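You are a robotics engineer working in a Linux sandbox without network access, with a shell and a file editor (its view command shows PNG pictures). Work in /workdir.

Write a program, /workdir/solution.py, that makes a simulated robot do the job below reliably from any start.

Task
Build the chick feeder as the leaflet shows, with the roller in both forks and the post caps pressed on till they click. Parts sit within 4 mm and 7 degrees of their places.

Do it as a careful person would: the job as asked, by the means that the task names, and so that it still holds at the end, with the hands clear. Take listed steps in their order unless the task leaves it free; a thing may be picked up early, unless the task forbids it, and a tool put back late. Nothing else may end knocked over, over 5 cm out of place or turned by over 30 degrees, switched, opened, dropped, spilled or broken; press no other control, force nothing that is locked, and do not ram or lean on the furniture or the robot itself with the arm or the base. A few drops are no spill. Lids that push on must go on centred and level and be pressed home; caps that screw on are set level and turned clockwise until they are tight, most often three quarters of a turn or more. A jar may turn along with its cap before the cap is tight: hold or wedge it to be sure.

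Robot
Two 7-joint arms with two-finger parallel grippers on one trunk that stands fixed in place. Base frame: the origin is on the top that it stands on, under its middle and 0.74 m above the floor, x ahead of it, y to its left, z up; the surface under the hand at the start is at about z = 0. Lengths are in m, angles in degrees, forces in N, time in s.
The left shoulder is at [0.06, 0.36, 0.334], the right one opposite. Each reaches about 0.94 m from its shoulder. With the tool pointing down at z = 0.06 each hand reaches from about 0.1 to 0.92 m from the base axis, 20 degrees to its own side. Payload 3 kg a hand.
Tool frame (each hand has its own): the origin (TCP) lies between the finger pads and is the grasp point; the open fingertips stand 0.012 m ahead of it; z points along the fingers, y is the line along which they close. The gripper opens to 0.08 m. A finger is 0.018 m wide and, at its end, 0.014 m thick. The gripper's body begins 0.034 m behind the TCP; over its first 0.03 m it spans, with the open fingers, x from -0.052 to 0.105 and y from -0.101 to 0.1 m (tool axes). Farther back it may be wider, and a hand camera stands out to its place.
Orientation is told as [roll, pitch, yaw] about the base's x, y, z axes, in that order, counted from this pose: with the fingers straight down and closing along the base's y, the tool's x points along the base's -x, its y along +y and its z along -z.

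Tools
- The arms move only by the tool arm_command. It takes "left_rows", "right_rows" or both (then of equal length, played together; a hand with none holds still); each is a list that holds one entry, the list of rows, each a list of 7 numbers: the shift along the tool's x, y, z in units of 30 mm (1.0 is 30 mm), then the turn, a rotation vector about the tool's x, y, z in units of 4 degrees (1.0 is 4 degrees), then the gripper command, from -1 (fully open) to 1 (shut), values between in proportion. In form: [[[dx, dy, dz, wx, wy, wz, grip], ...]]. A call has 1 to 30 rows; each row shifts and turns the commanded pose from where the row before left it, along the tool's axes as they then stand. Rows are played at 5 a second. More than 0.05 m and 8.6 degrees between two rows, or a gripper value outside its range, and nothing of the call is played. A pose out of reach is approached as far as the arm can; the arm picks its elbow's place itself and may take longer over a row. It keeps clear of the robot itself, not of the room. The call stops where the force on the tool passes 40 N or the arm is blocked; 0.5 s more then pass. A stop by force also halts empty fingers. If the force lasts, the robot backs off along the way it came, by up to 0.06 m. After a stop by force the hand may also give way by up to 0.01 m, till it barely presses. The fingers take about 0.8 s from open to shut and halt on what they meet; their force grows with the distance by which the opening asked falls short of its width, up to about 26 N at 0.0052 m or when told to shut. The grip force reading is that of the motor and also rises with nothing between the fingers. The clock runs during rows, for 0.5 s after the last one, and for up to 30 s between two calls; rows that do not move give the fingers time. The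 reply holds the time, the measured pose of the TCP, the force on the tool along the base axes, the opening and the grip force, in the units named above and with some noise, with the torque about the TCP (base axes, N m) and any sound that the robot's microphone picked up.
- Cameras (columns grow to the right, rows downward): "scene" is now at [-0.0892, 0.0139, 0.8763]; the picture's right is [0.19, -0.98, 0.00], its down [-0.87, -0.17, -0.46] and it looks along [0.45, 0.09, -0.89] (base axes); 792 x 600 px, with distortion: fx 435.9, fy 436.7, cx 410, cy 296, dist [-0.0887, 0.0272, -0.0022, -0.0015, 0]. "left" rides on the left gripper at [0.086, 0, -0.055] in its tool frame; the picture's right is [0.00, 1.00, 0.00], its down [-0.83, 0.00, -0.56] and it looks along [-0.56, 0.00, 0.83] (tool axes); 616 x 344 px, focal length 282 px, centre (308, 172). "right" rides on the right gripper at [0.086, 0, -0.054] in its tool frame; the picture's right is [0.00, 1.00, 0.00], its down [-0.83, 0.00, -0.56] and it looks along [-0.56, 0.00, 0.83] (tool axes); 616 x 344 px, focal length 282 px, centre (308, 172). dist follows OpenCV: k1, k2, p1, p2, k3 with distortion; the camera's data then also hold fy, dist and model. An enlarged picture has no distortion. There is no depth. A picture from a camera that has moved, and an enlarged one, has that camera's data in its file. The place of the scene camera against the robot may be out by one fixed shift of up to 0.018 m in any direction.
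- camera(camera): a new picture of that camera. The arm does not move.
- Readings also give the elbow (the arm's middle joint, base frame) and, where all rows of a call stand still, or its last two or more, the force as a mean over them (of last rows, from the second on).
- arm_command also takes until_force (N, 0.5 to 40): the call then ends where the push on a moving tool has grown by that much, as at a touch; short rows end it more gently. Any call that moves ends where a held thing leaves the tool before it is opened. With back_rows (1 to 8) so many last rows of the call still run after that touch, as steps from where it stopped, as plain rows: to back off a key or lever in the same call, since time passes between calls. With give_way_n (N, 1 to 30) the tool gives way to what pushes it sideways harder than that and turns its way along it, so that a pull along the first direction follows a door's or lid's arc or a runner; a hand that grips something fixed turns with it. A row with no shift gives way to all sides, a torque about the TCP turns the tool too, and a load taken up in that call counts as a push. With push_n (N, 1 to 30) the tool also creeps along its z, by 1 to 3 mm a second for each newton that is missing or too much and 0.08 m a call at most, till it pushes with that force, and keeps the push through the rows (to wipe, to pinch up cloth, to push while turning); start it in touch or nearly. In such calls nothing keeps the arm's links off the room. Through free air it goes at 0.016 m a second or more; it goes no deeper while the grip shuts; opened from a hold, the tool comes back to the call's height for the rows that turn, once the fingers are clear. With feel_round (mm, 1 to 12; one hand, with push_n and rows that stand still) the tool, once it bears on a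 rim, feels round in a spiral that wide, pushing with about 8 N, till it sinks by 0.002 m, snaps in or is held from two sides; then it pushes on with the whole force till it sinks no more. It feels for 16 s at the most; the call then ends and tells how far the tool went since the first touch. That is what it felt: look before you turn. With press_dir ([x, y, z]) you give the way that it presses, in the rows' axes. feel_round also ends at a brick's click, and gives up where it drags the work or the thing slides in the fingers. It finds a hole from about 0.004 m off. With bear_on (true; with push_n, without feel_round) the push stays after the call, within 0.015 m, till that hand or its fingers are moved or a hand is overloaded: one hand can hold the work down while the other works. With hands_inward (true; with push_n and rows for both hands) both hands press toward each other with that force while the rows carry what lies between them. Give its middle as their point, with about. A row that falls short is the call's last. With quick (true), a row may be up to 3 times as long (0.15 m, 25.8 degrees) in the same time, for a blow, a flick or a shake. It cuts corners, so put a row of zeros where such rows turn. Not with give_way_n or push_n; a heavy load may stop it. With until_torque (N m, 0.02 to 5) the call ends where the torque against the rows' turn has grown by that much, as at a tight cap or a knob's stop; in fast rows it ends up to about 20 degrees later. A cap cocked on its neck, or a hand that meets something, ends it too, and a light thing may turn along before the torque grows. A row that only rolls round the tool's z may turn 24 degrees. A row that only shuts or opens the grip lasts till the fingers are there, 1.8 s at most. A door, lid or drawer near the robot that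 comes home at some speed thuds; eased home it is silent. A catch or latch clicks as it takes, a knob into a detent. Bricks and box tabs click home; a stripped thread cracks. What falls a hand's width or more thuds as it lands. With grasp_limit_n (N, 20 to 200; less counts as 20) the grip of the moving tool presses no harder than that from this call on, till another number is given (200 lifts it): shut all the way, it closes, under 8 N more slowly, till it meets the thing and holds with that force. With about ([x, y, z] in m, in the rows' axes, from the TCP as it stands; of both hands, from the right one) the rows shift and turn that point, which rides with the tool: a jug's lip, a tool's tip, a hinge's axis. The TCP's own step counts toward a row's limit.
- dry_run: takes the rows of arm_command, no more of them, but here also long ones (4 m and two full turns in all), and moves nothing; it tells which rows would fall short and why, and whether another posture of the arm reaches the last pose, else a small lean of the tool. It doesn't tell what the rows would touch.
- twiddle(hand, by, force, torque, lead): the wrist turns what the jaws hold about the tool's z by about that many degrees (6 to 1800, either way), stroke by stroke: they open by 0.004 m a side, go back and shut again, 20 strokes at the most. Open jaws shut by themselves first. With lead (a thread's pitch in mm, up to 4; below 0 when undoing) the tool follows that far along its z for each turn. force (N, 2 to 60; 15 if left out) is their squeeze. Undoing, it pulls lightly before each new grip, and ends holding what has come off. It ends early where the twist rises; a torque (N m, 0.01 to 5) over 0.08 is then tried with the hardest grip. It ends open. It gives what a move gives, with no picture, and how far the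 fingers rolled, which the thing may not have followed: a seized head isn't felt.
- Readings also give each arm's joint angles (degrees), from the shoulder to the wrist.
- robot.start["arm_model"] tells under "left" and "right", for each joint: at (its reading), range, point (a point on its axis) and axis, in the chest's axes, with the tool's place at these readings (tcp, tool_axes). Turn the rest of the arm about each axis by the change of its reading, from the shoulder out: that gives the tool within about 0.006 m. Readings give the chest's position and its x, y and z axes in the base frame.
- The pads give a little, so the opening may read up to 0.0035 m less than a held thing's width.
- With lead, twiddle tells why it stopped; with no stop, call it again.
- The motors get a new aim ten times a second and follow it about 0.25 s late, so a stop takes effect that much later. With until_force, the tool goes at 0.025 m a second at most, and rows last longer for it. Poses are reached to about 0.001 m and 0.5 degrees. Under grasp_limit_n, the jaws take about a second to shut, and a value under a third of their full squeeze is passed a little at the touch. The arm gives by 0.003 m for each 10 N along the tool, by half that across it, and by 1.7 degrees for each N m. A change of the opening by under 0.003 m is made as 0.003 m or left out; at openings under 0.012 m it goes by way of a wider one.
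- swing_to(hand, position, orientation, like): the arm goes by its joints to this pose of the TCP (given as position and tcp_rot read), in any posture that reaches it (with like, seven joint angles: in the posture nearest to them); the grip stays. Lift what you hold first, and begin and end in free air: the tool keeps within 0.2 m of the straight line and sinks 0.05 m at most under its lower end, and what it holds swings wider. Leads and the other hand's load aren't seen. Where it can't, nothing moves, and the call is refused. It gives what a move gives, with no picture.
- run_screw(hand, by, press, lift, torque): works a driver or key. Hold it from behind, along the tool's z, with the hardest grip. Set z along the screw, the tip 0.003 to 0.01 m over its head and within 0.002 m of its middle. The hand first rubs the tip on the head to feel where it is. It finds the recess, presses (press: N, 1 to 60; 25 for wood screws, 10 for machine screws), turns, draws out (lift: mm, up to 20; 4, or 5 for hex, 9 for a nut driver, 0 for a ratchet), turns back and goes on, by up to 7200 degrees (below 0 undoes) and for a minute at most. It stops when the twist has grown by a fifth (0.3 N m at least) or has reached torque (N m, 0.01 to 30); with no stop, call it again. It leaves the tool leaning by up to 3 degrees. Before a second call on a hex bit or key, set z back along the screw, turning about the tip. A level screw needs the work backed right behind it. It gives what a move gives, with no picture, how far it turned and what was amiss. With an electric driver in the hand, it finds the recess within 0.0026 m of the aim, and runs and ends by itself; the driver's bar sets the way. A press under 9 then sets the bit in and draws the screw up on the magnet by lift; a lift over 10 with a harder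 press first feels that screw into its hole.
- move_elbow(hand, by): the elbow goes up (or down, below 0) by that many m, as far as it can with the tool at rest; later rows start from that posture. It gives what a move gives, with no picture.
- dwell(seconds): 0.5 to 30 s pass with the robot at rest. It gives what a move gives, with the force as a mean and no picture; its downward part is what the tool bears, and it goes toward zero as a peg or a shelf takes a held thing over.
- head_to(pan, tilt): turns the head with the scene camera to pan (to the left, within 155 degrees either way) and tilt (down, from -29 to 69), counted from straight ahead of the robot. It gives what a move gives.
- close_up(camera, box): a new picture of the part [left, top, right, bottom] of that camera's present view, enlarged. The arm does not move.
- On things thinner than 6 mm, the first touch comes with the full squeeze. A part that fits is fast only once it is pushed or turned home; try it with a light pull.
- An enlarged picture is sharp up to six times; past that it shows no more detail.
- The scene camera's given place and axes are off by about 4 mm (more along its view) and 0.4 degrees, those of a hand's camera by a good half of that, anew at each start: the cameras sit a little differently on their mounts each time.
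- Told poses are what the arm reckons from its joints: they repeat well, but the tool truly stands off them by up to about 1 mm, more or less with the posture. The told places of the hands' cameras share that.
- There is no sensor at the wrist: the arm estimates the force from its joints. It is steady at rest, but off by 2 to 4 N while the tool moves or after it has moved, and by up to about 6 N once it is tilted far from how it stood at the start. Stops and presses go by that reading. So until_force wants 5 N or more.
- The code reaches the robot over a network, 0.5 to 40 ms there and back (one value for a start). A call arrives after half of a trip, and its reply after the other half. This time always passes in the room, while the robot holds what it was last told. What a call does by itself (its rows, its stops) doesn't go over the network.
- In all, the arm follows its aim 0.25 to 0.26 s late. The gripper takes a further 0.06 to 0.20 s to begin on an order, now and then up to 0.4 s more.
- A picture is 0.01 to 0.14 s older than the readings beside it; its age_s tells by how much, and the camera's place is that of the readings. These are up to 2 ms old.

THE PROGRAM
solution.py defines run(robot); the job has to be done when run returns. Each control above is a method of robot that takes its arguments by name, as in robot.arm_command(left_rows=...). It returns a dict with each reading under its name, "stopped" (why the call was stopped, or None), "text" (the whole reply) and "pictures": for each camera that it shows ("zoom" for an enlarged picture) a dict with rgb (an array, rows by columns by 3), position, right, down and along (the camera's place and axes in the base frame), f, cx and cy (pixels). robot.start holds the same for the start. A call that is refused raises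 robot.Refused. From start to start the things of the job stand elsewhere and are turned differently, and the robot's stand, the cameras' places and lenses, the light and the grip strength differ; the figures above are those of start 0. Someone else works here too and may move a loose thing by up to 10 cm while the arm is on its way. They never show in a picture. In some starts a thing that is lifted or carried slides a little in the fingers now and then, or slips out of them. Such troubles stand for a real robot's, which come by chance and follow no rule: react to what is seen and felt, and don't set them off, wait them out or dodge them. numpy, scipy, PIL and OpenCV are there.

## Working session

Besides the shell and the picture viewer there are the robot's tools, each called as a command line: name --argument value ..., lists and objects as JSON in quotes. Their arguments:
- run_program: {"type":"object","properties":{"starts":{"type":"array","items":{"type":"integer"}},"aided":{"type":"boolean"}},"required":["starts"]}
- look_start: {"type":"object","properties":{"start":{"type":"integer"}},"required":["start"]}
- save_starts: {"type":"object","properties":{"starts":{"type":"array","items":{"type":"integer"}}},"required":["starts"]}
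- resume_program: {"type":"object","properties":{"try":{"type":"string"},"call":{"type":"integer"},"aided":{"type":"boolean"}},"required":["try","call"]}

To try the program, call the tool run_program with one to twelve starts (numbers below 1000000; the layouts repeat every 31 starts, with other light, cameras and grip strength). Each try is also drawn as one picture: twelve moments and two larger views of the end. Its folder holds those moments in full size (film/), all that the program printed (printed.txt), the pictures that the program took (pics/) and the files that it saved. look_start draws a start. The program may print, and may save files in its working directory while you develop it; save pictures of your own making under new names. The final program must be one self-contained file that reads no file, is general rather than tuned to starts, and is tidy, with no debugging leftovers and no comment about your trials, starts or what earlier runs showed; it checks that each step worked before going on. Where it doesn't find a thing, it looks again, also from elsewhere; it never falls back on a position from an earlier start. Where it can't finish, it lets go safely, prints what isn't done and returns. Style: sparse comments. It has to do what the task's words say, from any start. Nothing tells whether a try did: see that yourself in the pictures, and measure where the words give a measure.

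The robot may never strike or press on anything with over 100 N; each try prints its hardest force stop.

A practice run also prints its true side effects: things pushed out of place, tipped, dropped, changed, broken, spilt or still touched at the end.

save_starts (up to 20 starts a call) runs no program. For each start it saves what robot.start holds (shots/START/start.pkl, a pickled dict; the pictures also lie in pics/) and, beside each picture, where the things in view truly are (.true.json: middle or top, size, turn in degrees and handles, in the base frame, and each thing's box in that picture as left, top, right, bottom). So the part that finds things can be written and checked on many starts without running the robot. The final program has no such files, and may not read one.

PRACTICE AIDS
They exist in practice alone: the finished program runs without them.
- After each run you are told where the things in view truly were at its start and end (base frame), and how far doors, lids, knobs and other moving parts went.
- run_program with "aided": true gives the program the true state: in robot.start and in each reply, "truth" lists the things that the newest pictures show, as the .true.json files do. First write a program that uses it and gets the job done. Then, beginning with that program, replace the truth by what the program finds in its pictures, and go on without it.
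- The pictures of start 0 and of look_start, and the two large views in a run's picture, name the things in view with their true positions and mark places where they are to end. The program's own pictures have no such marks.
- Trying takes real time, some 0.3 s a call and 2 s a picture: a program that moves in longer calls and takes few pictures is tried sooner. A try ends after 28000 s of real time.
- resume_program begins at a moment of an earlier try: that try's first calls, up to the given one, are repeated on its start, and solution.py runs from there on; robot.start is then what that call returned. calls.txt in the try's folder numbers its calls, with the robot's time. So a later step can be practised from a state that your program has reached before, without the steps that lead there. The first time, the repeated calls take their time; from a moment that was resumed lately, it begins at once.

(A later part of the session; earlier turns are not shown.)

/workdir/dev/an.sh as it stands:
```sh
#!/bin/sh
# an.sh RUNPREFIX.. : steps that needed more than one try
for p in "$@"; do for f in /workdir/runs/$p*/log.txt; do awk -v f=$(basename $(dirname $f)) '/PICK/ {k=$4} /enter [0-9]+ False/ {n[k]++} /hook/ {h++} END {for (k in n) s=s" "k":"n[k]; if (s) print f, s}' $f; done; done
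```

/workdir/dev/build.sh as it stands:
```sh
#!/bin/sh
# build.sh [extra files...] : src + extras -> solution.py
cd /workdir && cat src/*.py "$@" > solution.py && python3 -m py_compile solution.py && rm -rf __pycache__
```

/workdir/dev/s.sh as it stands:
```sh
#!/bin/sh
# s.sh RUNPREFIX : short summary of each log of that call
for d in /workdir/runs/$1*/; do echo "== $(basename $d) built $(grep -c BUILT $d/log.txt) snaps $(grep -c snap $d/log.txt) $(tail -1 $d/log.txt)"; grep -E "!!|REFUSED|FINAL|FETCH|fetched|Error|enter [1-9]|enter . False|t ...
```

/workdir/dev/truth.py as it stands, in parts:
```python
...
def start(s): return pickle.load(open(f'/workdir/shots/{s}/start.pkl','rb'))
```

```bash
cd /workdir && ls runs/070_start242 && wc -l runs/070_start242/calls.txt && grep -n -i -E "stop|force" runs/070_start242/calls.txt | head; head -5 runs/070_start242/calls.txt; tail -5 runs/070_start242/calls.txt; cat runs/070_start242/printed.txt
```

```text
calls.txt
film
film.png
pics
printed.txt
solution.py
568 runs/070_start242/calls.txt
1 1.6 s arm_command
2 2.9 s swing_to
3 4.0 s arm_command
4 6.4 s swing_to
5 7.7 s head_to
564 697.6 s arm_command
565 698.9 s arm_command
566 699.0 s camera
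567 701.8 s swing_to
568 704.6 s swing_to
The feeder is built.
```

View /workdir/runs/070_start242/film.png

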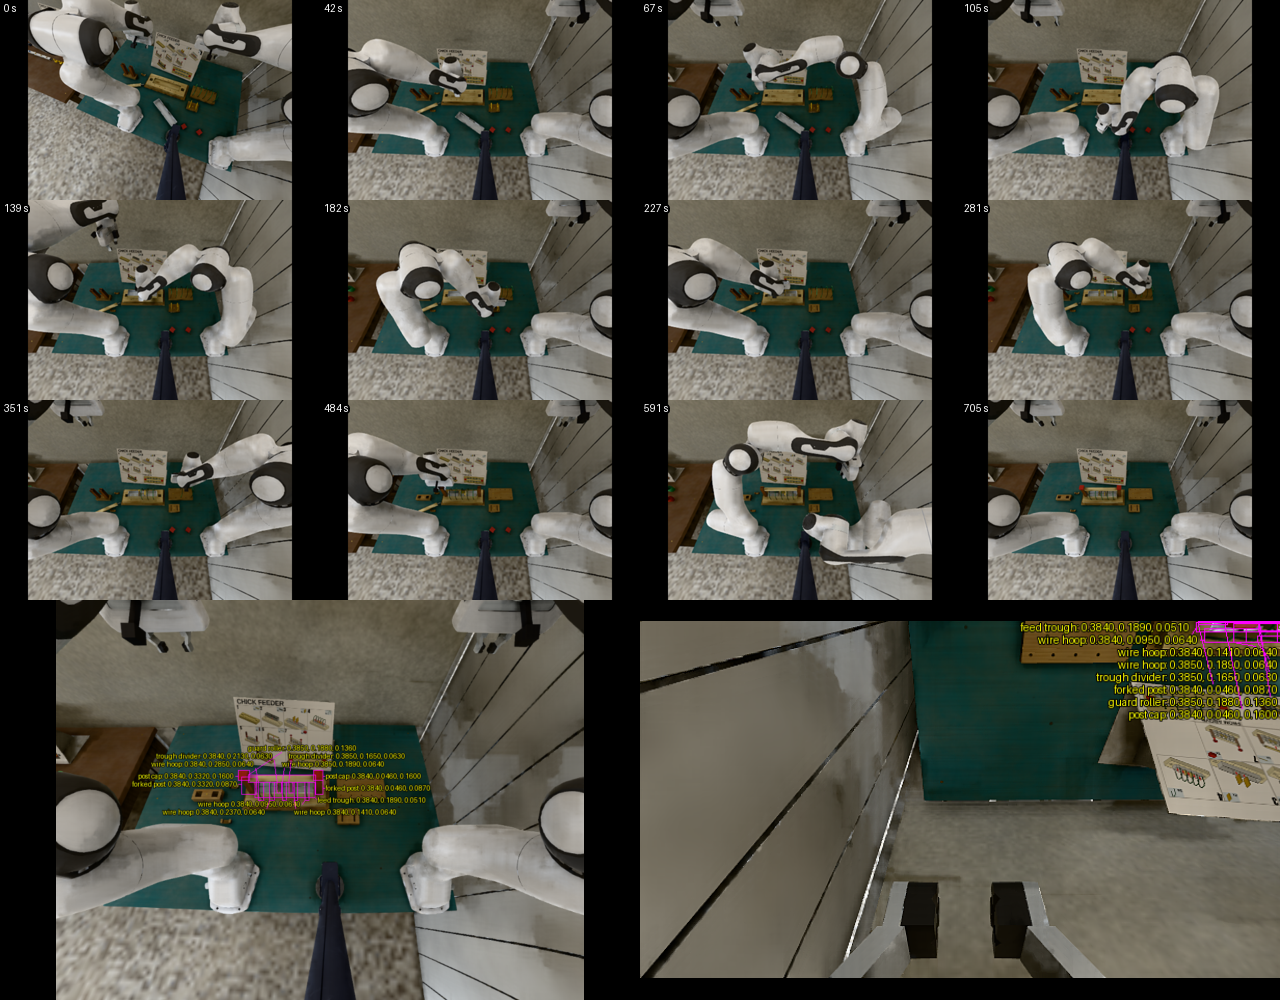

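```bash
cd /workdir && dev/build.sh dev/dbg.py
```

```text
(no output)
```

run_program --starts '[242,252,253,255,256,257,258,259,260,261,262,263]' --aided true

```text
start 242: the program ran to its end; ended at 567 s after 504 calls; force stops 0; side effects: none; picture: runs/071_start242/film.png
truly, at the start (base frame, m): feed trough middle [0.151, 0.118, 0.02], turned -123.0 degrees; wire hoop middle [0.415, -0.049, 0.052], turned -90.0 degrees; wire hoop middle [0.415, -0.093, 0.052], turned -90.0 degrees; wire hoop middle [0.415, -0.137, 0.052], turned -90.0 degrees; wire hoop middle [0.415, -0.181, 0.052], turned -90.0 degrees; wire hoop middle [0.415, -0.225, 0.052], turned -90.0 degrees; trough divider middle [0.28, -0.05, 0.033], turned -90.0 degrees; forked post middle [0.375, 0.58, 0.076], turned -90.0 degrees; trough divider middle [0.28, -0.1, 0.033], turned -90.0 degrees; forked post middle [0.375, 0.505, 0.076], turned -90.0 degrees; guard roller middle [0.256, 0.52, 0.013], turned 118.0 degrees; post cap middle [0.101, -0.055, 0.009], turned 52.0 degrees; post cap middle [0.101, -0.177, 0.009], turned -37.0 degrees; leaflet middle [0.626, 0.198, 0.133], turned -96.0 degrees; feeder base middle [0.385, 0.19, 0.019], turned -90.0 degrees
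truly, at the end (base frame, m): feed trough middle [0.386, 0.191, 0.051], turned 90.0 degrees; wire hoop middle [0.385, 0.092, 0.064], turned -90.0 degrees; wire hoop middle [0.385, 0.144, 0.064], turned -90.0 degrees; wire hoop middle [0.385, 0.238, 0.064], turned -90.0 degrees; wire hoop middle [0.386, 0.192, 0.064], turned -90.0 degrees; wire hoop middle [0.386, 0.286, 0.064], turned -90.0 degrees; trough divider middle [0.386, 0.167, 0.063], turned -90.0 degrees; forked post middle [0.385, 0.047, 0.087], turned 90.0 degrees; trough divider middle [0.386, 0.215, 0.063], turned -90.0 degrees; forked post middle [0.385, 0.333, 0.087], turned -91.0 degrees; guard roller middle [0.385, 0.189, 0.136], turned 90.0 degrees; post cap middle [0.385, 0.333, 0.16], turned 89.0 degrees; post cap middle [0.385, 0.047, 0.16], turned -90.0 degrees
The feeder is built.

start 252: the program ran to its end; ended at 636 s after 549 calls; force stops 0; side effects: none; picture: runs/071_start252/film.png
truly, at the start (base frame, m): feed trough middle [0.121, -0.02, 0.02], turned 75.0 degrees; wire hoop middle [0.415, -0.249, 0.052], turned -90.0 degrees; wire hoop middle [0.415, -0.293, 0.052], turned -90.0 degrees; wire hoop middle [0.415, -0.337, 0.052], turned -90.0 degrees; wire hoop middle [0.415, -0.381, 0.052], turned -90.0 degrees; wire hoop middle [0.415, -0.425, 0.052], turned -90.0 degrees; trough divider middle [0.28, -0.25, 0.033], turned -90.0 degrees; forked post middle [0.375, 0.38, 0.076], turned -90.0 degrees; trough divider middle [0.28, -0.3, 0.033], turned -90.0 degrees; forked post middle [0.375, 0.305, 0.076], turned -90.0 degrees; guard roller middle [0.34, 0.235, 0.017], turned 0.0 degrees; post cap middle [0.485, -0.083, 0.009], turned 107.0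 degrees; post cap middle [0.264, -0.481, 0.009], turned 79.0 degrees; leaflet middle [0.633, -0.034, 0.133], turned -90.0 degrees; feeder base middle [0.385, -0.01, 0.019], turned -90.0 degrees
truly, at the end (base frame, m): feed trough middle [0.385, -0.01, 0.051], turned 90.0 degrees; wire hoop middle [0.386, -0.106, 0.064], turned -91.0 degrees; wire hoop middle [0.385, -0.058, 0.064], turned -90.0 degrees; wire hoop middle [0.386, -0.011, 0.064], turned -90.0 degrees; wire hoop middle [0.385, 0.085, 0.064], turned -90.0 degrees; wire hoop middle [0.385, 0.037, 0.064], turned -90.0 degrees; trough divider middle [0.385, -0.035, 0.063], turned -90.0 degrees; forked post middle [0.385, 0.133, 0.087], turned -90.0 degrees; trough divider middle [0.385, 0.013, 0.063], turned -90.0 degrees; forked post middle [0.385, -0.153, 0.087], turned -90.0 degrees; guard roller middle [0.386, -0.008, 0.136], turned -90.0 degrees; post cap middle [0.385, -0.154, 0.16], turned 90.0 degrees; post cap middle [0.385, 0.133, 0.16], turned 90.0 degrees
The feeder is built.

start 253: the program ran to its end; ended at 617 s after 682 calls; force stops 0; side effects: none; picture: runs/071_start253/film.png
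truly, at the start (base frame, m): feed trough middle [0.136, 0.05, 0.02], turned -66.0 degrees; wire hoop middle [0.365, -0.25, 0.052], turned -90.0 degrees; wire hoop middle [0.365, -0.294, 0.052], turned -90.0 degrees; wire hoop middle [0.365, -0.338, 0.052], turned -90.0 degrees; wire hoop middle [0.365, -0.382, 0.052], turned -90.0 degrees; wire hoop middle [0.365, -0.426, 0.052], turned -90.0 degrees; trough divider middle [0.23, -0.25, 0.033], turned -90.0 degrees; forked post middle [0.325, 0.38, 0.076], turned -90.0 degrees; trough divider middle [0.23, -0.3, 0.033], turned -90.0 degrees; forked post middle [0.325, 0.305, 0.076], turned -90.0 degrees; guard roller middle [0.29, 0.235, 0.017], turned 0.0 degrees; post cap middle [0.198, -0.386, 0.009], turned -67.0 degrees; post cap middle [0.173, -0.188, 0.009], turned -108.0 degrees; leaflet middle [0.555, -0.045, 0.133], turned -83.0 degrees
truly, at the end (base frame, m): feed trough middle [0.335, -0.01, 0.051], turned -90.0 degrees; wire hoop middle [0.335, -0.104, 0.064], turned -90.0 degrees; wire hoop middle [0.336, -0.058, 0.064], turned -90.0 degrees; wire hoop middle [0.335, -0.01, 0.064], turned -90.0 degrees; wire hoop middle [0.336, 0.087, 0.064], turned -90.0 degrees; wire hoop middle [0.335, 0.038, 0.064], turned -90.0 degrees; trough divider middle [0.335, -0.034, 0.063], turned -90.0 degrees; forked post middle [0.335, 0.133, 0.087], turned -90.0 degrees; trough divider middle [0.335, 0.013, 0.063], turned -90.0 degrees; forked post middle [0.335, -0.153, 0.087], turned -90.0 degrees; guard roller middle [0.335, -0.009, 0.136], turned -90.0 degrees; post cap middle [0.335, -0.154, 0.16], turned 0.0 degrees; post cap middle [0.335, 0.133, 0.16], turned -90.0 degrees
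The feeder is built.

start 255: the program ran to its end; ended at 572 s after 487 calls; force stops 0; side effects: none; picture: runs/071_start255/film.png
truly, at the start (base frame, m): feed trough middle [0.178, 0.058, 0.02], turned 122.0 degrees; wire hoop middle [0.415, -0.1, 0.052], turned -90.0 degrees; wire hoop middle [0.415, -0.144, 0.052], turned -90.0 degrees; wire hoop middle [0.415, -0.188, 0.052], turned -90.0 degrees; wire hoop middle [0.415, -0.232, 0.052], turned -90.0 degrees; wire hoop middle [0.415, -0.276, 0.052], turned -90.0 degrees; trough divider middle [0.28, -0.1, 0.033], turned -90.0 degrees; forked post middle [0.375, 0.53, 0.076], turned -90.0 degrees; trough divider middle [0.28, -0.15, 0.033], turned -90.0 degrees; forked post middle [0.375, 0.455, 0.076], turned -90.0 degrees; guard roller middle [0.34, 0.385, 0.017], turned 0.0 degrees; post cap middle [0.37, -0.315, 0.009], turned 107.0 degrees; post cap middle [0.198, -0.213, 0.009], turned 4.0 degrees; leaflet middle [0.596, 0.062, 0.133], turned -86.0 degrees; feeder base middle [0.385, 0.14, 0.019], turned -90.0 degrees
truly, at the end (base frame, m): feed trough middle [0.386, 0.14, 0.051], turned 90.0 degrees; wire hoop middle [0.385, 0.139, 0.064], turned -90.0 degrees; wire hoop middle [0.385, 0.042, 0.064], turned -90.0 degrees; wire hoop middle [0.385, 0.09, 0.064], turned -90.0 degrees; wire hoop middle [0.385, 0.188, 0.064], turned -90.0 degrees; wire hoop middle [0.385, 0.236, 0.064], turned -90.0 degrees; trough divider middle [0.386, 0.115, 0.063], turned -90.0 degrees; forked post middle [0.386, -0.003, 0.087], turned 90.0 degrees; trough divider middle [0.386, 0.163, 0.063], turned -91.0 degrees; forked post middle [0.386, 0.283, 0.087], turned -90.0 degrees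; guard roller middle [0.386, 0.14, 0.136], turned -90.0 degrees; post cap middle [0.386, -0.003, 0.16], turned 89.0 degrees; post cap middle [0.386, 0.283, 0.16], turned 0.0 degrees
The feeder is built.

start 256: the program ran to its end; ended at 630 s after 563 calls; force stops 0; side effects: none; picture: runs/071_start256/film.png
truly, at the start (base frame, m): feed trough middle [0.187, 0.125, 0.02], turned -119.0 degrees; wire hoop middle [0.415, -0.15, 0.052], turned -90.0 degrees; wire hoop middle [0.415, -0.194, 0.052], turned -90.0 degrees; wire hoop middle [0.415, -0.238, 0.052], turned -90.0 degrees; wire hoop middle [0.415, -0.282, 0.052], turned -90.0 degrees; wire hoop middle [0.415, -0.326, 0.052], turned -90.0 degrees; trough divider middle [0.28, -0.15, 0.033], turned -90.0 degrees; forked post middle [0.375, 0.48, 0.076], turned -90.0 degrees; trough divider middle [0.28, -0.2, 0.033], turned -90.0 degrees; forked post middle [0.375, 0.405, 0.076], turned -90.0 degrees; guard roller middle [0.525, 0.197, 0.013], turned -82.0 degrees; post cap middle [0.62, -0.265, 0.009], turned 53.0 degrees; post cap middle [0.263, -0.417, 0.009], turned 110.0 degrees; leaflet middle [0.676, 0.087, 0.133], turned -90.0 degrees; feeder base middle [0.385, 0.09, 0.019], turned -90.0 degrees
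truly, at the end (base frame, m): feed trough middle [0.384, 0.09, 0.051], turned -90.0 degrees; wire hoop middle [0.385, -0.005, 0.064], turned -90.0 degrees; wire hoop middle [0.385, 0.042, 0.064], turned -90.0 degrees; wire hoop middle [0.384, 0.09, 0.064], turned -90.0 degrees; wire hoop middle [0.385, 0.138, 0.064], turned -90.0 degrees; wire hoop middle [0.385, 0.186, 0.064], turned -90.0 degrees; trough divider middle [0.384, 0.067, 0.063], turned -90.0 degrees; forked post middle [0.385, -0.053, 0.087], turned 90.0 degrees; trough divider middle [0.384, 0.115, 0.063], turned -90.0 degrees; forked post middle [0.385, 0.233, 0.087], turned -90.0 degrees; guard roller middle [0.385, 0.09, 0.136], turned -90.0 degrees; post cap middle [0.385, -0.053, 0.16], turned 90.0 degrees; post cap middle [0.385, 0.233, 0.16], turned 90.0 degrees
The feeder is built.

start 257: the program ran to its end; ended at 709 s after 782 calls; force stops 0; side effects: none; picture: runs/071_start257/film.png
truly, at the start (base frame, m): feed trough middle [0.172, 0.001, 0.02], turned 102.0 degrees; wire hoop middle [0.415, -0.199, 0.052], turned -90.0 degrees; wire hoop middle [0.415, -0.243, 0.052], turned -90.0 degrees; wire hoop middle [0.415, -0.287, 0.052], turned -90.0 degrees; wire hoop middle [0.415, -0.331, 0.052], turned -90.0 degrees; wire hoop middle [0.415, -0.375, 0.052], turned -90.0 degrees; trough divider middle [0.28, -0.2, 0.033], turned -90.0 degrees; forked post middle [0.375, 0.43, 0.076], turned -90.0 degrees; trough divider middle [0.28, -0.25, 0.033], turned -90.0 degrees; forked post middle [0.375, 0.355, 0.076], turned -90.0 degrees; guard roller middle [0.34, 0.285, 0.017], turned 0.0 degrees; post cap middle [0.064, -0.072, 0.009], turned 33.0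 degrees; post cap middle [0.245, -0.428, 0.009], turned -100.0 degrees; leaflet middle [0.653, -0.063, 0.133], turned -97.0 degrees; feeder base middle [0.385, 0.04, 0.019], turned -90.0 degrees
truly, at the end (base frame, m): feed trough middle [0.386, 0.042, 0.051], turned 90.0 degrees; wire hoop middle [0.386, -0.057, 0.064], turned -90.0 degrees; wire hoop middle [0.387, -0.008, 0.064], turned -90.0 degrees; wire hoop middle [0.386, 0.04, 0.064], turned -90.0 degrees; wire hoop middle [0.386, 0.089, 0.064], turned -90.0 degrees; wire hoop middle [0.386, 0.137, 0.064], turned -90.0 degrees; trough divider middle [0.386, 0.017, 0.063], turned -90.0 degrees; forked post middle [0.386, 0.184, 0.087], turned -90.0 degrees; trough divider middle [0.387, 0.066, 0.063], turned -90.0 degrees; forked post middle [0.386, -0.102, 0.087], turned -90.0 degrees; guard roller middle [0.386, 0.042, 0.136], turned -90.0 degrees; post cap middle [0.386, -0.102, 0.16], turned 90.0 degrees; post cap middle [0.386, 0.184, 0.16], turned -180.0 degrees
The feeder is built.

start 258: the program ran to its end; ended at 556 s after 466 calls; force stops 0; side effects: none; picture: runs/071_start258/film.png
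truly, at the start (base frame, m): feed trough middle [0.22, 0.02, 0.02], turned 98.0 degrees; wire hoop middle [0.415, -0.15, 0.052], turned -90.0 degrees; wire hoop middle [0.415, -0.194, 0.052], turned -90.0 degrees; wire hoop middle [0.415, -0.238, 0.052], turned -90.0 degrees; wire hoop middle [0.415, -0.282, 0.052], turned -90.0 degrees; wire hoop middle [0.415, -0.326, 0.052], turned -90.0 degrees; trough divider middle [0.28, -0.15, 0.033], turned -90.0 degrees; forked post middle [0.375, 0.48, 0.076], turned -90.0 degrees; trough divider middle [0.28, -0.2, 0.033], turned -90.0 degrees; forked post middle [0.375, 0.405, 0.076], turned -90.0 degrees; guard roller middle [0.34, 0.335, 0.017], turned 0.0 degrees; post cap middle [0.432, -0.395, 0.009], turned -67.0 degrees; post cap middle [0.143, -0.221, 0.009], turned 146.0 degrees; leaflet middle [0.652, 0.006, 0.133], turned -81.0 degrees; feeder base middle [0.385, 0.09, 0.019], turned -90.0 degrees
truly, at the end (base frame, m): feed trough middle [0.385, 0.09, 0.051], turned 90.0 degrees; wire hoop middle [0.385, -0.006, 0.064], turned -90.0 degrees; wire hoop middle [0.385, 0.042, 0.064], turned -90.0 degrees; wire hoop middle [0.385, 0.09, 0.064], turned -90.0 degrees; wire hoop middle [0.386, 0.136, 0.064], turned -90.0 degrees; wire hoop middle [0.386, 0.188, 0.064], turned -90.0 degrees; trough divider middle [0.385, 0.066, 0.063], turned -90.0 degrees; forked post middle [0.385, -0.053, 0.087], turned 90.0 degrees; trough divider middle [0.385, 0.114, 0.063], turned -90.0 degrees; forked post middle [0.386, 0.233, 0.087], turned -90.0 degrees; guard roller middle [0.386, 0.092, 0.136], turned -90.0 degrees; post cap middle [0.385, -0.053, 0.16], turned 0.0 degrees; post cap middle [0.386, 0.233,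 0.16], turned 91.0 degrees
The feeder is built.

start 259: the program ran to its end; ended at 657 s after 573 calls; force stops 0; side effects: none; picture: runs/071_start259/film.png
truly, at the start (base frame, m): feed trough middle [0.175, 0.051, 0.02], turned -118.0 degrees; wire hoop middle [0.415, -0.249, 0.052], turned -90.0 degrees; wire hoop middle [0.415, -0.293, 0.052], turned -90.0 degrees; wire hoop middle [0.415, -0.337, 0.052], turned -90.0 degrees; wire hoop middle [0.415, -0.381, 0.052], turned -90.0 degrees; wire hoop middle [0.415, -0.425, 0.052], turned -90.0 degrees; trough divider middle [0.28, -0.25, 0.033], turned -90.0 degrees; forked post middle [0.375, 0.38, 0.076], turned -90.0 degrees; trough divider middle [0.28, -0.3, 0.033], turned -90.0 degrees; forked post middle [0.375, 0.305, 0.076], turned -90.0 degrees; guard roller middle [0.34, 0.235, 0.017], turned 0.0 degrees; post cap middle [0.161, -0.245, 0.009], turned -11.0 degrees; post cap middle [0.525, -0.137, 0.009], turned -32.0 degrees; leaflet middle [0.686, 0.025, 0.133], turned -87.0 degrees; feeder base middle [0.385, -0.01, 0.019], turned -90.0 degrees
truly, at the end (base frame, m): feed trough middle [0.385, -0.01, 0.051], turned -90.0 degrees; wire hoop middle [0.385, -0.104, 0.064], turned -90.0 degrees; wire hoop middle [0.385, -0.06, 0.064], turned -90.0 degrees; wire hoop middle [0.385, -0.01, 0.064], turned -90.0 degrees; wire hoop middle [0.384, 0.086, 0.064], turned -90.0 degrees; wire hoop middle [0.384, 0.038, 0.064], turned -90.0 degrees; trough divider middle [0.385, -0.034, 0.063], turned -90.0 degrees; forked post middle [0.385, 0.133, 0.087], turned -90.0 degrees; trough divider middle [0.385, 0.014, 0.063], turned -90.0 degrees; forked post middle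 [0.385, -0.153, 0.087], turned -90.0 degrees; guard roller middle [0.385, -0.008, 0.136], turned -90.0 degrees; post cap middle [0.385, 0.133, 0.16], turned -90.0 degrees; post cap middle [0.385, -0.153, 0.16], turned 0.0 degrees
The feeder is built.

start 260: the program ran to its end; ended at 541 s after 478 calls; force stops 0; side effects: none; picture: runs/071_start260/film.png
truly, at the start (base frame, m): feed trough middle [0.116, 0.03, 0.02], turned 80.0 degrees; wire hoop middle [0.415, -0.149, 0.052], turned -90.0 degrees; wire hoop middle [0.415, -0.193, 0.052], turned -90.0 degrees; wire hoop middle [0.415, -0.237, 0.052], turned -90.0 degrees; wire hoop middle [0.415, -0.281, 0.052], turned -90.0 degrees; wire hoop middle [0.415, -0.325, 0.052], turned -90.0 degrees; trough divider middle [0.28, -0.15, 0.033], turned -90.0 degrees; forked post middle [0.375, 0.48, 0.076], turned -90.0 degrees; trough divider middle [0.28, -0.2, 0.033], turned -90.0 degrees; forked post middle [0.375, 0.405, 0.076], turned -90.0 degrees; guard roller middle [0.34, 0.335, 0.017], turned 0.0 degrees; post cap middle [0.317, -0.277, 0.009], turned 115.0 degrees; post cap middle [0.22, -0.019, 0.009], turned 33.0 degrees; leaflet middle [0.621, -0.003, 0.133], turned -85.0 degrees; feeder base middle [0.385, 0.09, 0.019], turned -90.0 degrees
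truly, at the end (base frame, m): feed trough middle [0.385, 0.09, 0.051], turned 90.0 degrees; wire hoop middle [0.385, -0.007, 0.064], turned -90.0 degrees; wire hoop middle [0.386, 0.044, 0.064], turned -90.0 degrees; wire hoop middle [0.385, 0.09, 0.064], turned -90.0 degrees; wire hoop middle [0.385, 0.138, 0.064], turned -90.0 degrees; wire hoop middle [0.385, 0.185, 0.064], turned -90.0 degrees; trough divider middle [0.386, 0.066, 0.063], turned -90.0 degrees; forked post middle [0.385, -0.053, 0.087], turned 90.0 degrees; trough divider middle [0.385, 0.114, 0.063], turned -90.0 degrees; forked post middle [0.385, 0.233, 0.087], turned -90.0 degrees; guard roller middle [0.385, 0.091, 0.136], turned -90.0 degrees; post cap middle [0.385, 0.233, 0.16], turned -180.0 degrees; post cap middle [0.385, -0.052, 0.16], turned 0.0 degrees
The feeder is built.

start 261: the program ran to its end; ended at 620 s after 694 calls; force stops 0; side effects: none; picture: runs/071_start261/film.png
truly, at the start (base frame, m): feed trough middle [0.24, -0.21, 0.02], turned -90.0 degrees; wire hoop middle [0.415, -0.449, 0.052], turned -90.0 degrees; wire hoop middle [0.415, -0.493, 0.052], turned -90.0 degrees; wire hoop middle [0.415, -0.537, 0.052], turned -90.0 degrees; wire hoop middle [0.415, -0.581, 0.052], turned -90.0 degrees; wire hoop middle [0.415, -0.625, 0.052], turned -90.0 degrees; trough divider middle [0.28, -0.45, 0.033], turned -90.0 degrees; forked post middle [0.375, 0.18, 0.076], turned -90.0 degrees; trough divider middle [0.28, -0.5, 0.033], turned -90.0 degrees; forked post middle [0.375, 0.105, 0.076], turned -90.0 degrees; guard roller middle [0.127, -0.142, 0.013], turned 87.0 degrees; leaflet middle [0.608, -0.16, 0.133], turned -77.0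 degrees; feeder base middle [0.385, -0.21, 0.019], turned -90.0 degrees
truly, at the end (base frame, m): feed trough middle [0.384, -0.21, 0.051], turned -90.0 degrees; wire hoop middle [0.386, -0.304, 0.064], turned -90.0 degrees; wire hoop middle [0.385, -0.258, 0.064], turned -90.0 degrees; wire hoop middle [0.386, -0.212, 0.064], turned -90.0 degrees; wire hoop middle [0.385, -0.162, 0.064], turned -90.0 degrees; wire hoop middle [0.385, -0.114, 0.064], turned 90.0 degrees; trough divider middle [0.384, -0.187, 0.063], turned -90.0 degrees; forked post middle [0.385, -0.067, 0.087], turned -90.0 degrees; trough divider middle [0.384, -0.234, 0.063], turned -90.0 degrees; forked post middle [0.385, -0.353, 0.087], turned -90.0 degrees; guard roller middle [0.384, -0.212, 0.136], turned 90.0 degrees; post cap middle [0.385, -0.353, 0.16], turned -90.0 degrees; post cap middle [0.385, -0.067, 0.16], turned 0.0 degrees
The feeder is built.

start 262: the program ran to its end; ended at 620 s after 689 calls; force stops 0; side effects: none; picture: runs/071_start262/film.png
truly, at the start (base frame, m): feed trough middle [0.131, -0.134, 0.02], turned 74.0 degrees; wire hoop middle [0.415, -0.05, 0.052], turned -90.0 degrees; wire hoop middle [0.415, -0.094, 0.052], turned -90.0 degrees; wire hoop middle [0.415, -0.138, 0.052], turned -90.0 degrees; wire hoop middle [0.415, -0.182, 0.052], turned -90.0 degrees; wire hoop middle [0.415, -0.226, 0.052], turned -90.0 degrees; trough divider middle [0.28, -0.05, 0.033], turned -90.0 degrees; forked post middle [0.375, 0.58, 0.076], turned -90.0 degrees; trough divider middle [0.28, -0.1, 0.033], turned -90.0 degrees; forked post middle [0.375, 0.505, 0.076], turned -90.0 degrees; guard roller middle [0.253, 0.259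, 0.013], turned -99.0 degrees; post cap middle [0.187, 0.047, 0.009], turned -146.0 degrees; post cap middle [0.253, -0.258, 0.009], turned -18.0 degrees; leaflet middle [0.625, 0.213, 0.133], turned -77.0 degrees; feeder base middle [0.385, 0.19, 0.019], turned -90.0 degrees
truly, at the end (base frame, m): feed trough middle [0.386, 0.19, 0.051], turned -90.0 degrees; wire hoop middle [0.386, 0.096, 0.064], turned -90.0 degrees; wire hoop middle [0.386, 0.142, 0.064], turned -90.0 degrees; wire hoop middle [0.386, 0.192, 0.064], turned -90.0 degrees; wire hoop middle [0.386, 0.238, 0.064], turned -90.0 degrees; wire hoop middle [0.385, 0.287, 0.064], turned -90.0 degrees; trough divider middle [0.385, 0.166, 0.063], turned -90.0 degrees; forked post middle [0.386, 0.047, 0.087], turned 90.0 degrees; trough divider middle [0.386, 0.214, 0.063], turned -90.0 degrees; forked post middle [0.385, 0.333, 0.087], turned -90.0 degrees; guard roller middle [0.385, 0.191, 0.136], turned -90.0 degrees; post cap middle [0.385, 0.048, 0.16], turned -180.0 degrees; post cap middle [0.385, 0.333, 0.16], turned 0.0 degrees
The feeder is built.

start 263: the program ran to its end; ended at 537 s after 465 calls; force stops 0; side effects: none; picture: runs/071_start263/film.png
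truly, at the start (base frame, m): feed trough middle [0.146, -0.172, 0.02], turned 29.0 degrees; wire hoop middle [0.415, -0.35, 0.052], turned -90.0 degrees; wire hoop middle [0.415, -0.394, 0.052], turned -90.0 degrees; wire hoop middle [0.415, -0.438, 0.052], turned -90.0 degrees; wire hoop middle [0.415, -0.482, 0.052], turned -90.0 degrees; wire hoop middle [0.415, -0.526, 0.052], turned -90.0 degrees; trough divider middle [0.28, -0.35, 0.033], turned -90.0 degrees; forked post middle [0.375, 0.28, 0.076], turned -90.0 degrees; trough divider middle [0.28, -0.4, 0.033], turned -90.0 degrees; forked post middle [0.375, 0.205, 0.076], turned -90.0 degrees; guard roller middle [0.172, 0.158, 0.013], turned -102.0 degrees; post cap middle [0.479, -0.591, 0.009], turned -51.0 degrees; post cap middle [0.604, -0.416, 0.009], turned 118.0 degrees; leaflet middle [0.67, -0.135, 0.133], turned -86.0 degrees; feeder base middle [0.385, -0.11, 0.019], turned -90.0 degrees
truly, at the end (base frame, m): feed trough middle [0.386, -0.109, 0.051], turned -90.0 degrees; wire hoop middle [0.385, -0.206, 0.064], turned -90.0 degrees; wire hoop middle [0.385, -0.014, 0.064], turned -90.0 degrees; wire hoop middle [0.386, -0.158, 0.064], turned -91.0 degrees; wire hoop middle [0.385, -0.11, 0.064], turned -91.0 degrees; wire hoop middle [0.386, -0.062, 0.064], turned -90.0 degrees; trough divider middle [0.385, -0.133, 0.063], turned -90.0 degrees; forked post middle [0.385, 0.033, 0.087], turned -90.0 degrees; trough divider middle [0.386, -0.086, 0.063], turned -90.0 degrees; forked post middle [0.385, -0.253, 0.087], turned -90.0 degrees; guard roller middle [0.385, -0.109, 0.136], turned -90.0 degrees; post cap middle [0.385, -0.253, 0.16], turned 0.0 degrees; post cap middle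 [0.385, 0.033, 0.16], turned -180.0 degrees
The feeder is built.
```

```bash
cd /workdir && dev/s.sh 071; dev/an.sh 071
```

```text
== 071_start242 built 13 snaps 2 END t=567 calls 504 real 657 cpu 49
 #404 REFUSED swing_to {'hand': 'left', 'position': [0.33887786057752134, 0.5760148425577273, 0.188710143689383
 !! Refusal the left arm cannot swing there: it found no way there; nothing moved
 #405 REFUSED swing_to {'hand': 'left', 'position': [0.3897666627664129, 0.5797635134445529, 0.1250975164813757
 !! Refusal the left arm cannot swing there: it found no way there; nothing moved
 FINAL trough 1.4/0 divider 1.4/0 hoop 2.2/3 post 0.5/0 roller 1.0/0 cap 0.0/0
== 071_start252 built 13 snaps 2 END t=636 calls 549 real 693 cpu 70
 FETCH cap [485.9 -83.2 0.0][0.0 0.0 -73.0]
 fetched True [590.2 -440.1 0.0][0.0 -0.2 -162.8]
 enter 0 False -2.9
 enter 1 True -4.6
 FINAL trough 0.0/0 divider 1.0/0 hoop 1.4/2 post 0.5/1 roller 2.2/0 cap 1.0/1
== 071_start253 built 13 snaps 2 END t=617 calls 682 real 710 cpu 70
 FETCH cap [197.9 -385.2 0.0][0.0 0.0 112.6]
 #201 REFUSED swing_to {'hand': 'right', 'position': [0.4801306430811232, -0.5547088075322427, 0.13074075435998
 !! Refusal the right arm cannot swing there: it found no way there; nothing moved
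 fetched True [429.9 -560.3 0.0][-0.1 0.2 112.3]
 FINAL trough 0.0/0 divider 1.0/0 hoop 2.0/3 post 0.5/0 roller 1.0/0 cap 1.0/0
== 071_start255 built 13 snaps 2 END t=572 calls 487 real 629 cpu 52
 enter 1 True -5.6
 FINAL trough 1.0/0 divider 1.4/0 hoop 2.0/3 post 1.1/0 roller 1.0/0 cap 1.0/0
== 071_start256 built 13 snaps 2 END t=630 calls 563 real 699 cpu 61
 FETCH roller [524.2 196.8 15.0][0.0 0.0 -82.3]
 fetched True [591.1 480.4 13.0][0.1 -0.1 -82.2]
 FINAL trough 1.0/0 divider 1.4/0 hoop 1.0/2 post 0.5/0 roller 0.0/0 cap 0.0/0
== 071_start257 built 13 snaps 2 END t=709 calls 782 real 790 cpu 89
 FETCH cap [64.4 -72.1 0.0][0.0 0.0 -56.8]
 fetched True [229.9 159.9 0.0][0.0 0.3 -26.7]
 FETCH cap [244.4 -428.8 0.0][0.0 0.0 -100.5]
 fetched True [229.7 -360.8 0.0][-0.0 -0.0 -160.4]
 enter 1 True -6.1
 !! Moved the post has been moved
 FINAL trough 2.2/0 divider 2.8/0 hoop 2.0/3 post 1.5/0 roller 2.2/0 cap 1.4/0
== 071_start258 built 13 snaps 2 END t=556 calls 466 real 642 cpu 48
 enter 0 False -1.9
 enter 1 True -24.9
 FINAL trough 0.0/0 divider 0.0/0 hoop 2.2/3 post 1.1/0 roller 2.2/0 cap 1.0/0
== 071_start259 built 13 snaps 2 END t=657 calls 573 real 730 cpu 86
 !! Dropped the roller slipped out of the fingers
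 !! Dropped the cap slipped out of the fingers
 FINAL trough 0.0/0 divider 0.0/0 hoop 2.0/3 post 0.5/0 roller 2.0/0 cap 0.0/0
== 071_start260 built 13 snaps 2 END t=541 calls 478 real 611 cpu 42
 FINAL trough 0.0/0 divider 1.0/0 hoop 2.2/2 post 0.5/0 roller 1.0/0 cap 1.0/0
== 071_start261 built 13 snaps 2 END t=620 calls 694 real 737 cpu 86
 FETCH cap [93.2 -531.7 0.0][0.0 0.0 -100.8]
 fetched True [590.9 -520.4 0.0][0.2 -0.0 -10.8]
 !! Moved the trough has been moved
 FINAL trough 1.0/0 divider 1.4/0 hoop 2.2/3 post 0.5/0 roller 2.2/0 cap 0.0/0
== 071_start262 built 13 snaps 2 END t=620 calls 689 real 716 cpu 61
 FETCH roller [253.5 259.3 15.0][0.0 0.0 -99.3]
 fetched True [150.6 160.2 13.0][0.1 -0.2 -9.3]
 !! Moved the trough has been moved
 FINAL trough 1.0/0 divider 1.0/0 hoop 2.2/3 post 1.1/0 roller 1.0/0 cap 1.0/0
== 071_start263 built 13 snaps 2 END t=537 calls 465 real 603 cpu 45
 FINAL trough 1.4/0 divider 1.0/0 hoop 1.0/0 post 0.5/0 roller 1.0/0 cap 0.0/0
071_start252  cap:1
071_start258  hoop:1
```

```bash
cd /workdir; python3 - <<'E'
import re
L=[l.split() for l in open('runs/070_start242/calls.txt')]
ab={'arm_command':'a','swing_to':'S','camera':'c','close_up':'z','head_to':'H','dry_run':'d'}
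s='';t0=0
for i,l in enumerate(L):
    t=float(l[1]); 
    if i%40==0: s+='\n%3s %5.0f '%(l[0],t)
    s+=ab.get(l[3],'?')+('%d'%(t-t0) if t-t0>=4 else '')
    t0=t
print(s)
E
ls runs/070_start242/pics | wc -l; ls runs/070_start242/pics | grep png | tr '\n' ' ' | sed 's/.png//g' | cut -c1-3500; ls runs/070_start242/film
```

```text
  1     2 aSaSHczzzzzzS27cScSScScSScScSScScSSSS5Scd5dd
 41    87 dddddddddddddddddS4SaSScacacaaaScza4czaaa9a
 81   132 czaaSScSSczaaaa8aczaaaacSaScacaacacaaaaaa
121   190 Sczaczaaa6czaacaScacaacacaaaSSczaczaaa6cza
161   238 acaSScacaacacaaaSczaczaaa4czaacaScacaacaa
201   278 aacaaaaSSczaaaaczaa4czaacSSaScacaacaacaaa
241   323 aaSSSczaaaaczaaaaaczaaacaScacaacacaaaaaa
281   362 SSSczaaaaczaaaaaczaacaScacaacaaaacaaaaSS
321   403 czaczaaaaa4czaacSSaScacaaacaaaSSSczaaczaa4
361   451 czaaacaScacacaaaaaSczaaaczaaaaa4czaaacaSS
401   498 SczaczaczaaaaSSSScza4aaczaaa6czaaacaSScaca
441   547 acaaaaaaSSczzzzzzS15ScS8ScS4SSScd4ddddddddddd
481   602 dddddddS8SSddddaSSSacddacaaaacaaaSSSczaaa
521   645 czaaaaaaaaaaaaaaacaSScacaacaaaSSSczaczaa
561   692 aaaaacSS
346
000_left 000_right 000_scene 007_scene 008_zoom 009_zoom 010_zoom 011_zoom 012_zoom 013_zoom 016_left 018_left 022_left 025_left 029_right 031_right 035_right 038_right 046_left 075_right 077_right 080_right 086_right 087_zoom 089_right 090_zoom 097_right 098_zoom 104_left 108_right 109_zoom 116_right 117_zoom 122_right 127_left 129_left 132_left 135_left 143_left 144_zoom 147_left 148_zoom 152_left 153_zoom 157_left 160_left 162_left 165_left 168_left 174_left 175_zoom 177_left 178_zoom 183_left 184_zoom 187_left 192_left 194_left 197_left 199_left 205_left 206_zoom 208_left 209_zoom 213_left 214_zoom 218_left 221_left 223_left 226_left 231_left 239_left 240_zoom 245_left 246_zoom 250_left 251_zoom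 254_left 259_right 261_right 264_right 268_right 277_right 278_zoom 284_right 285_zoom 291_right 292_zoom 296_right 299_right 301_right 305_right 307_right 317_right 318_zoom 324_right 325_zoom 331_right 332_zoom 335_right 338_right 340_right 343_right 349_right 356_right 357_zoom 359_right 360_zoom 367_right 368_zoom 371_right 376_left 378_left 382_left 390_left 391_zoom 394_left 395_zoom 398_left 399_zoom 403_left 407_left 409_left 411_left 418_left 419_zoom 423_left 424_zoom 431_left 432_zoom 436_left 441_left 442_zoom 444_left 445_zoom 447_left 448_zoom 460_left 461_zoom 465_left 466_zoom 470_left 471_zoom 475_left 480_left 482_left 485_left 494_scene 495_zoom 496_zoom 497_zoom 498_zoom 499_zoom 500_zoom 503_right 506_left 512_left 547_left 551_left 556_left 563_left 564_zoom 568_left 569_zoom 586_left 590_left 592_left 595_left 602_left 603_zoom 605_left 606_zoom 615_left 
00_0s.png
01_42s.png
02_67s.png
03_105s.png
04_139s.png
05_182s.png
06_227s.png
07_281s.png
08_351s.png
09_484s.png
10_591s.png
11_705s.png
```

```bash
cd /workdir && sed -n 425,460p runs/070_start242/calls.txt | tr '\n' ';'; python3 - <<'E'
import cv2,numpy as np
names='470_left 471_zoom 475_left 480_left 482_left 485_left 494_scene 503_right 506_left 512_left 547_left 551_left'.split()
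ims=[]
for n in names:
    im=cv2.imread(f'runs/070_start242/pics/{n}.png'); im=cv2.resize(im,(440,260)); cv2.putText(im,n,(5,20),0,0.7,(0,255,255),2); ims.append(im)
cv2.imwrite('dev/m.png',np.vstack([np.hstack(ims[i:i+3]) for i in range(0,12,3)]))
E
```

```text
425 522.7 s arm_command;426 524.8 s arm_command;427 531.2 s arm_command;428 531.2 s camera;429 531.3 s close_up;430 533.0 s arm_command;431 534.1 s arm_command;432 535.5 s arm_command;433 535.5 s camera;434 538.9 s arm_command;435 540.4 s swing_to;436 542.7 s swing_to;437 542.8 s camera;438 544.0 s arm_command;439 544.0 s camera;440 544.9 s arm_command;441 547.2 s arm_command;442 547.2 s camera;443 548.1 s arm_command;444 549.5 s arm_command;445 550.4 s arm_command;446 551.5 s arm_command;447 552.8 s arm_command;448 554.0 s arm_command;449 555.7 s swing_to;450 557.6 s swing_to;451 557.7 s camera;452 557.8 s close_up;453 557.8 s close_up;454 557.9 s close_up;455 558.0 s close_up;456 558.0 s close_up;457 558.1 s close_up;458 573.4 s swing_to;459 575.2 s swing_to;460 575.2 s camera;
```

View /workdir/dev/m.png

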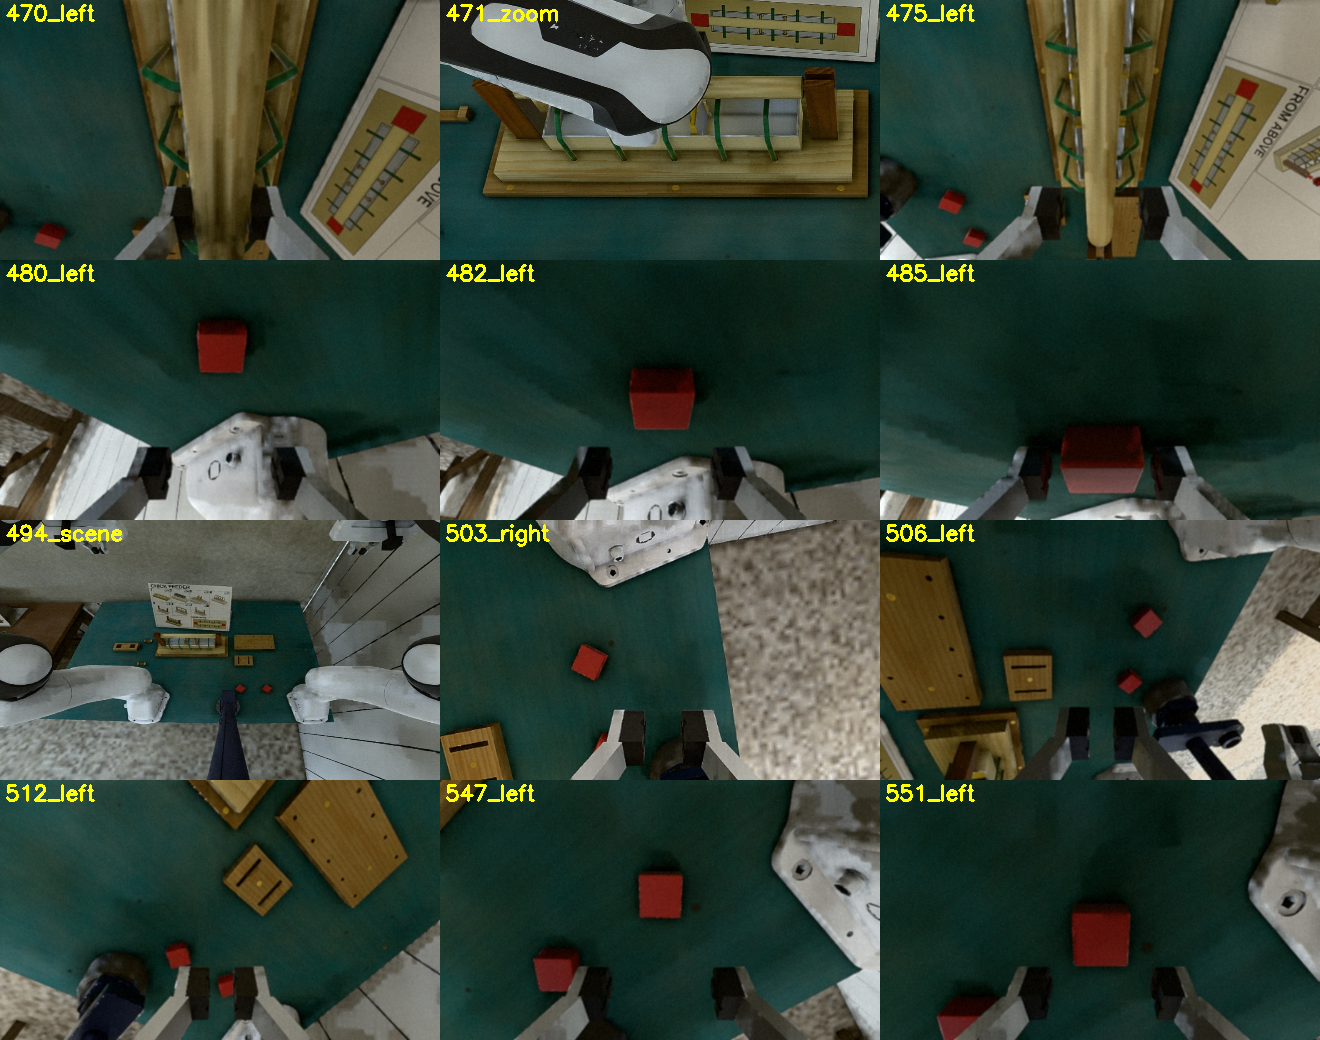

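```bash
cd /workdir && sed -n 505,568p runs/070_start242/calls.txt | sed 's/arm_command/a/' | tr '\n' ';'; cat > solution.py <<'E'
def run(robot):
    print(robot.start["text"][:900])
E
```

```text
505 627.7 s a;506 628.5 s a;507 629.2 s a;508 631.5 s a;509 631.6 s camera;510 633.0 s a;511 634.0 s a;512 635.3 s a;513 636.9 s swing_to;514 639.0 s swing_to;515 640.3 s swing_to;516 640.3 s camera;517 640.4 s close_up;518 643.1 s a;519 643.8 s a;520 644.6 s a;521 644.6 s camera;522 644.7 s close_up;523 645.7 s a;524 647.5 s a;525 648.3 s a;526 649.8 s a;527 650.5 s a;528 651.5 s a;529 652.4 s a;530 654.2 s a;531 655.9 s a;532 656.6 s a;533 658.0 s a;534 661.3 s a;535 662.7 s a;536 663.9 s a;537 665.2 s a;538 665.2 s camera;539 667.0 s a;540 670.6 s swing_to;541 671.6 s swing_to;542 671.6 s camera;543 672.8 s a;544 672.9 s camera;545 673.7 s a;546 676.0 s a;547 676.0 s camera;548 677.9 s a;549 678.8 s a;550 680.1 s a;551 681.3 s swing_to;552 683.5 s swing_to;553 684.4 s swing_to;554 684.5 s camera;555 684.5 s close_up;556 687.1 s a;557 687.1 s camera;558 687.2 s close_up;559 688.1 s a;560 690.2 s a;561 692.1 s a;562 695.0 s a;563 696.5 s a;564 697.6 s a;565 698.9 s a;566 699.0 s camera;567 701.8 s swing_to;568 704.6 s swing_to;
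```

resume_program --try "070_start242" --call 446

```text
start 242: the program ran to its end; ended at 552 s after 0 calls; force stops 1, the hardest at 40 N; side effects: none; picture: runs/072_start242/film.png
truly, at the start (base frame, m): feed trough middle [0.151, 0.118, 0.02], turned -123.0 degrees; wire hoop middle [0.415, -0.049, 0.052], turned -90.0 degrees; wire hoop middle [0.415, -0.093, 0.052], turned -90.0 degrees; wire hoop middle [0.415, -0.137, 0.052], turned -90.0 degrees; wire hoop middle [0.415, -0.181, 0.052], turned -90.0 degrees; wire hoop middle [0.415, -0.225, 0.052], turned -90.0 degrees; trough divider middle [0.28, -0.05, 0.033], turned -90.0 degrees; forked post middle [0.375, 0.58, 0.076], turned -90.0 degrees; trough divider middle [0.28, -0.1, 0.033], turned -90.0 degrees; forked post middle [0.375, 0.505, 0.076], turned -90.0 degrees; guard roller middle [0.256, 0.52, 0.013], turned 118.0 degrees; post cap middle [0.101, -0.055, 0.009], turned 52.0 degrees; post cap middle [0.101, -0.177, 0.009], turned -37.0 degrees; leaflet middle [0.626, 0.198, 0.133], turned -96.0 degrees; feeder base middle [0.385, 0.19, 0.019], turned -90.0 degrees
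truly, at the end (base frame, m): feed trough middle [0.384, 0.189, 0.051], turned 90.0 degrees; wire hoop middle [0.384, 0.095, 0.064], turned -90.0 degrees; wire hoop middle [0.384, 0.141, 0.064], turned -89.0 degrees; wire hoop middle [0.384, 0.237, 0.064], turned -90.0 degrees; wire hoop middle [0.385, 0.189, 0.064], turned -90.0 degrees; wire hoop middle [0.384, 0.285, 0.064], turned -90.0 degrees; trough divider middle [0.385, 0.165, 0.063], turned -90.0 degrees; forked post middle [0.384, 0.046, 0.087], turned 90.0 degrees; trough divider middle [0.384, 0.213, 0.063], turned -90.0 degrees; forked post middle [0.384, 0.332, 0.087], turned -90.0 degrees; guard roller middle [0.384, 0.189, 0.136], turned 90.0 degrees; post cap middle [0.084, -0.205, 0.009], turned -40.0 degrees
time_s: 551.6
left_position: [0.1007, -0.1771, 0.1021]
left_tcp_rot: [0.2, -14.8, -127.2]
left_wrist_force: [0.7, -1.6, 2.0]
left_ft_torque: [0.27, -0.06, -0.22]
left_gripper_width: 0.0
left_grasp_force: 23.7
left_joint angles: [40.0, 26.2, 40.1, 136.1, -20.5, 14.6, -32.0]
left_elbow: [0.1761, 0.1932, 0.5901]
right_position: [0.4504, -0.3594, 0.5995]
right_tcp_rot: [0.1, 0.0, 0.0]
right_wrist_force: [-1.4, -1.7, 1.4]
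right_ft_torque: [0.07, 0.09, -0.32]
right_gripper_width: 0.0176
right_grasp_force: 0.1
right_joint angles: [-0.2, -25.2, 0.1, 104.6, 0.1, 100.6, 0.0]
right_elbow: [-0.0, -0.3601, 0.655]
left joints allow a turn about the tool's z of: [210.0, -200.0]
chest position: [-0.0001, 0.0, 0.3341]
chest axes: [[1.0, 0.0, 0.0], [0.0, 1.0, 0.0], [0.0, 0.0, 1.0]]
head pan, tilt: [-0.1, 62.1]
stops so far: 1, the hardest at 40 N
stopped in row 4 (left hand): the held thing left the tool;
```

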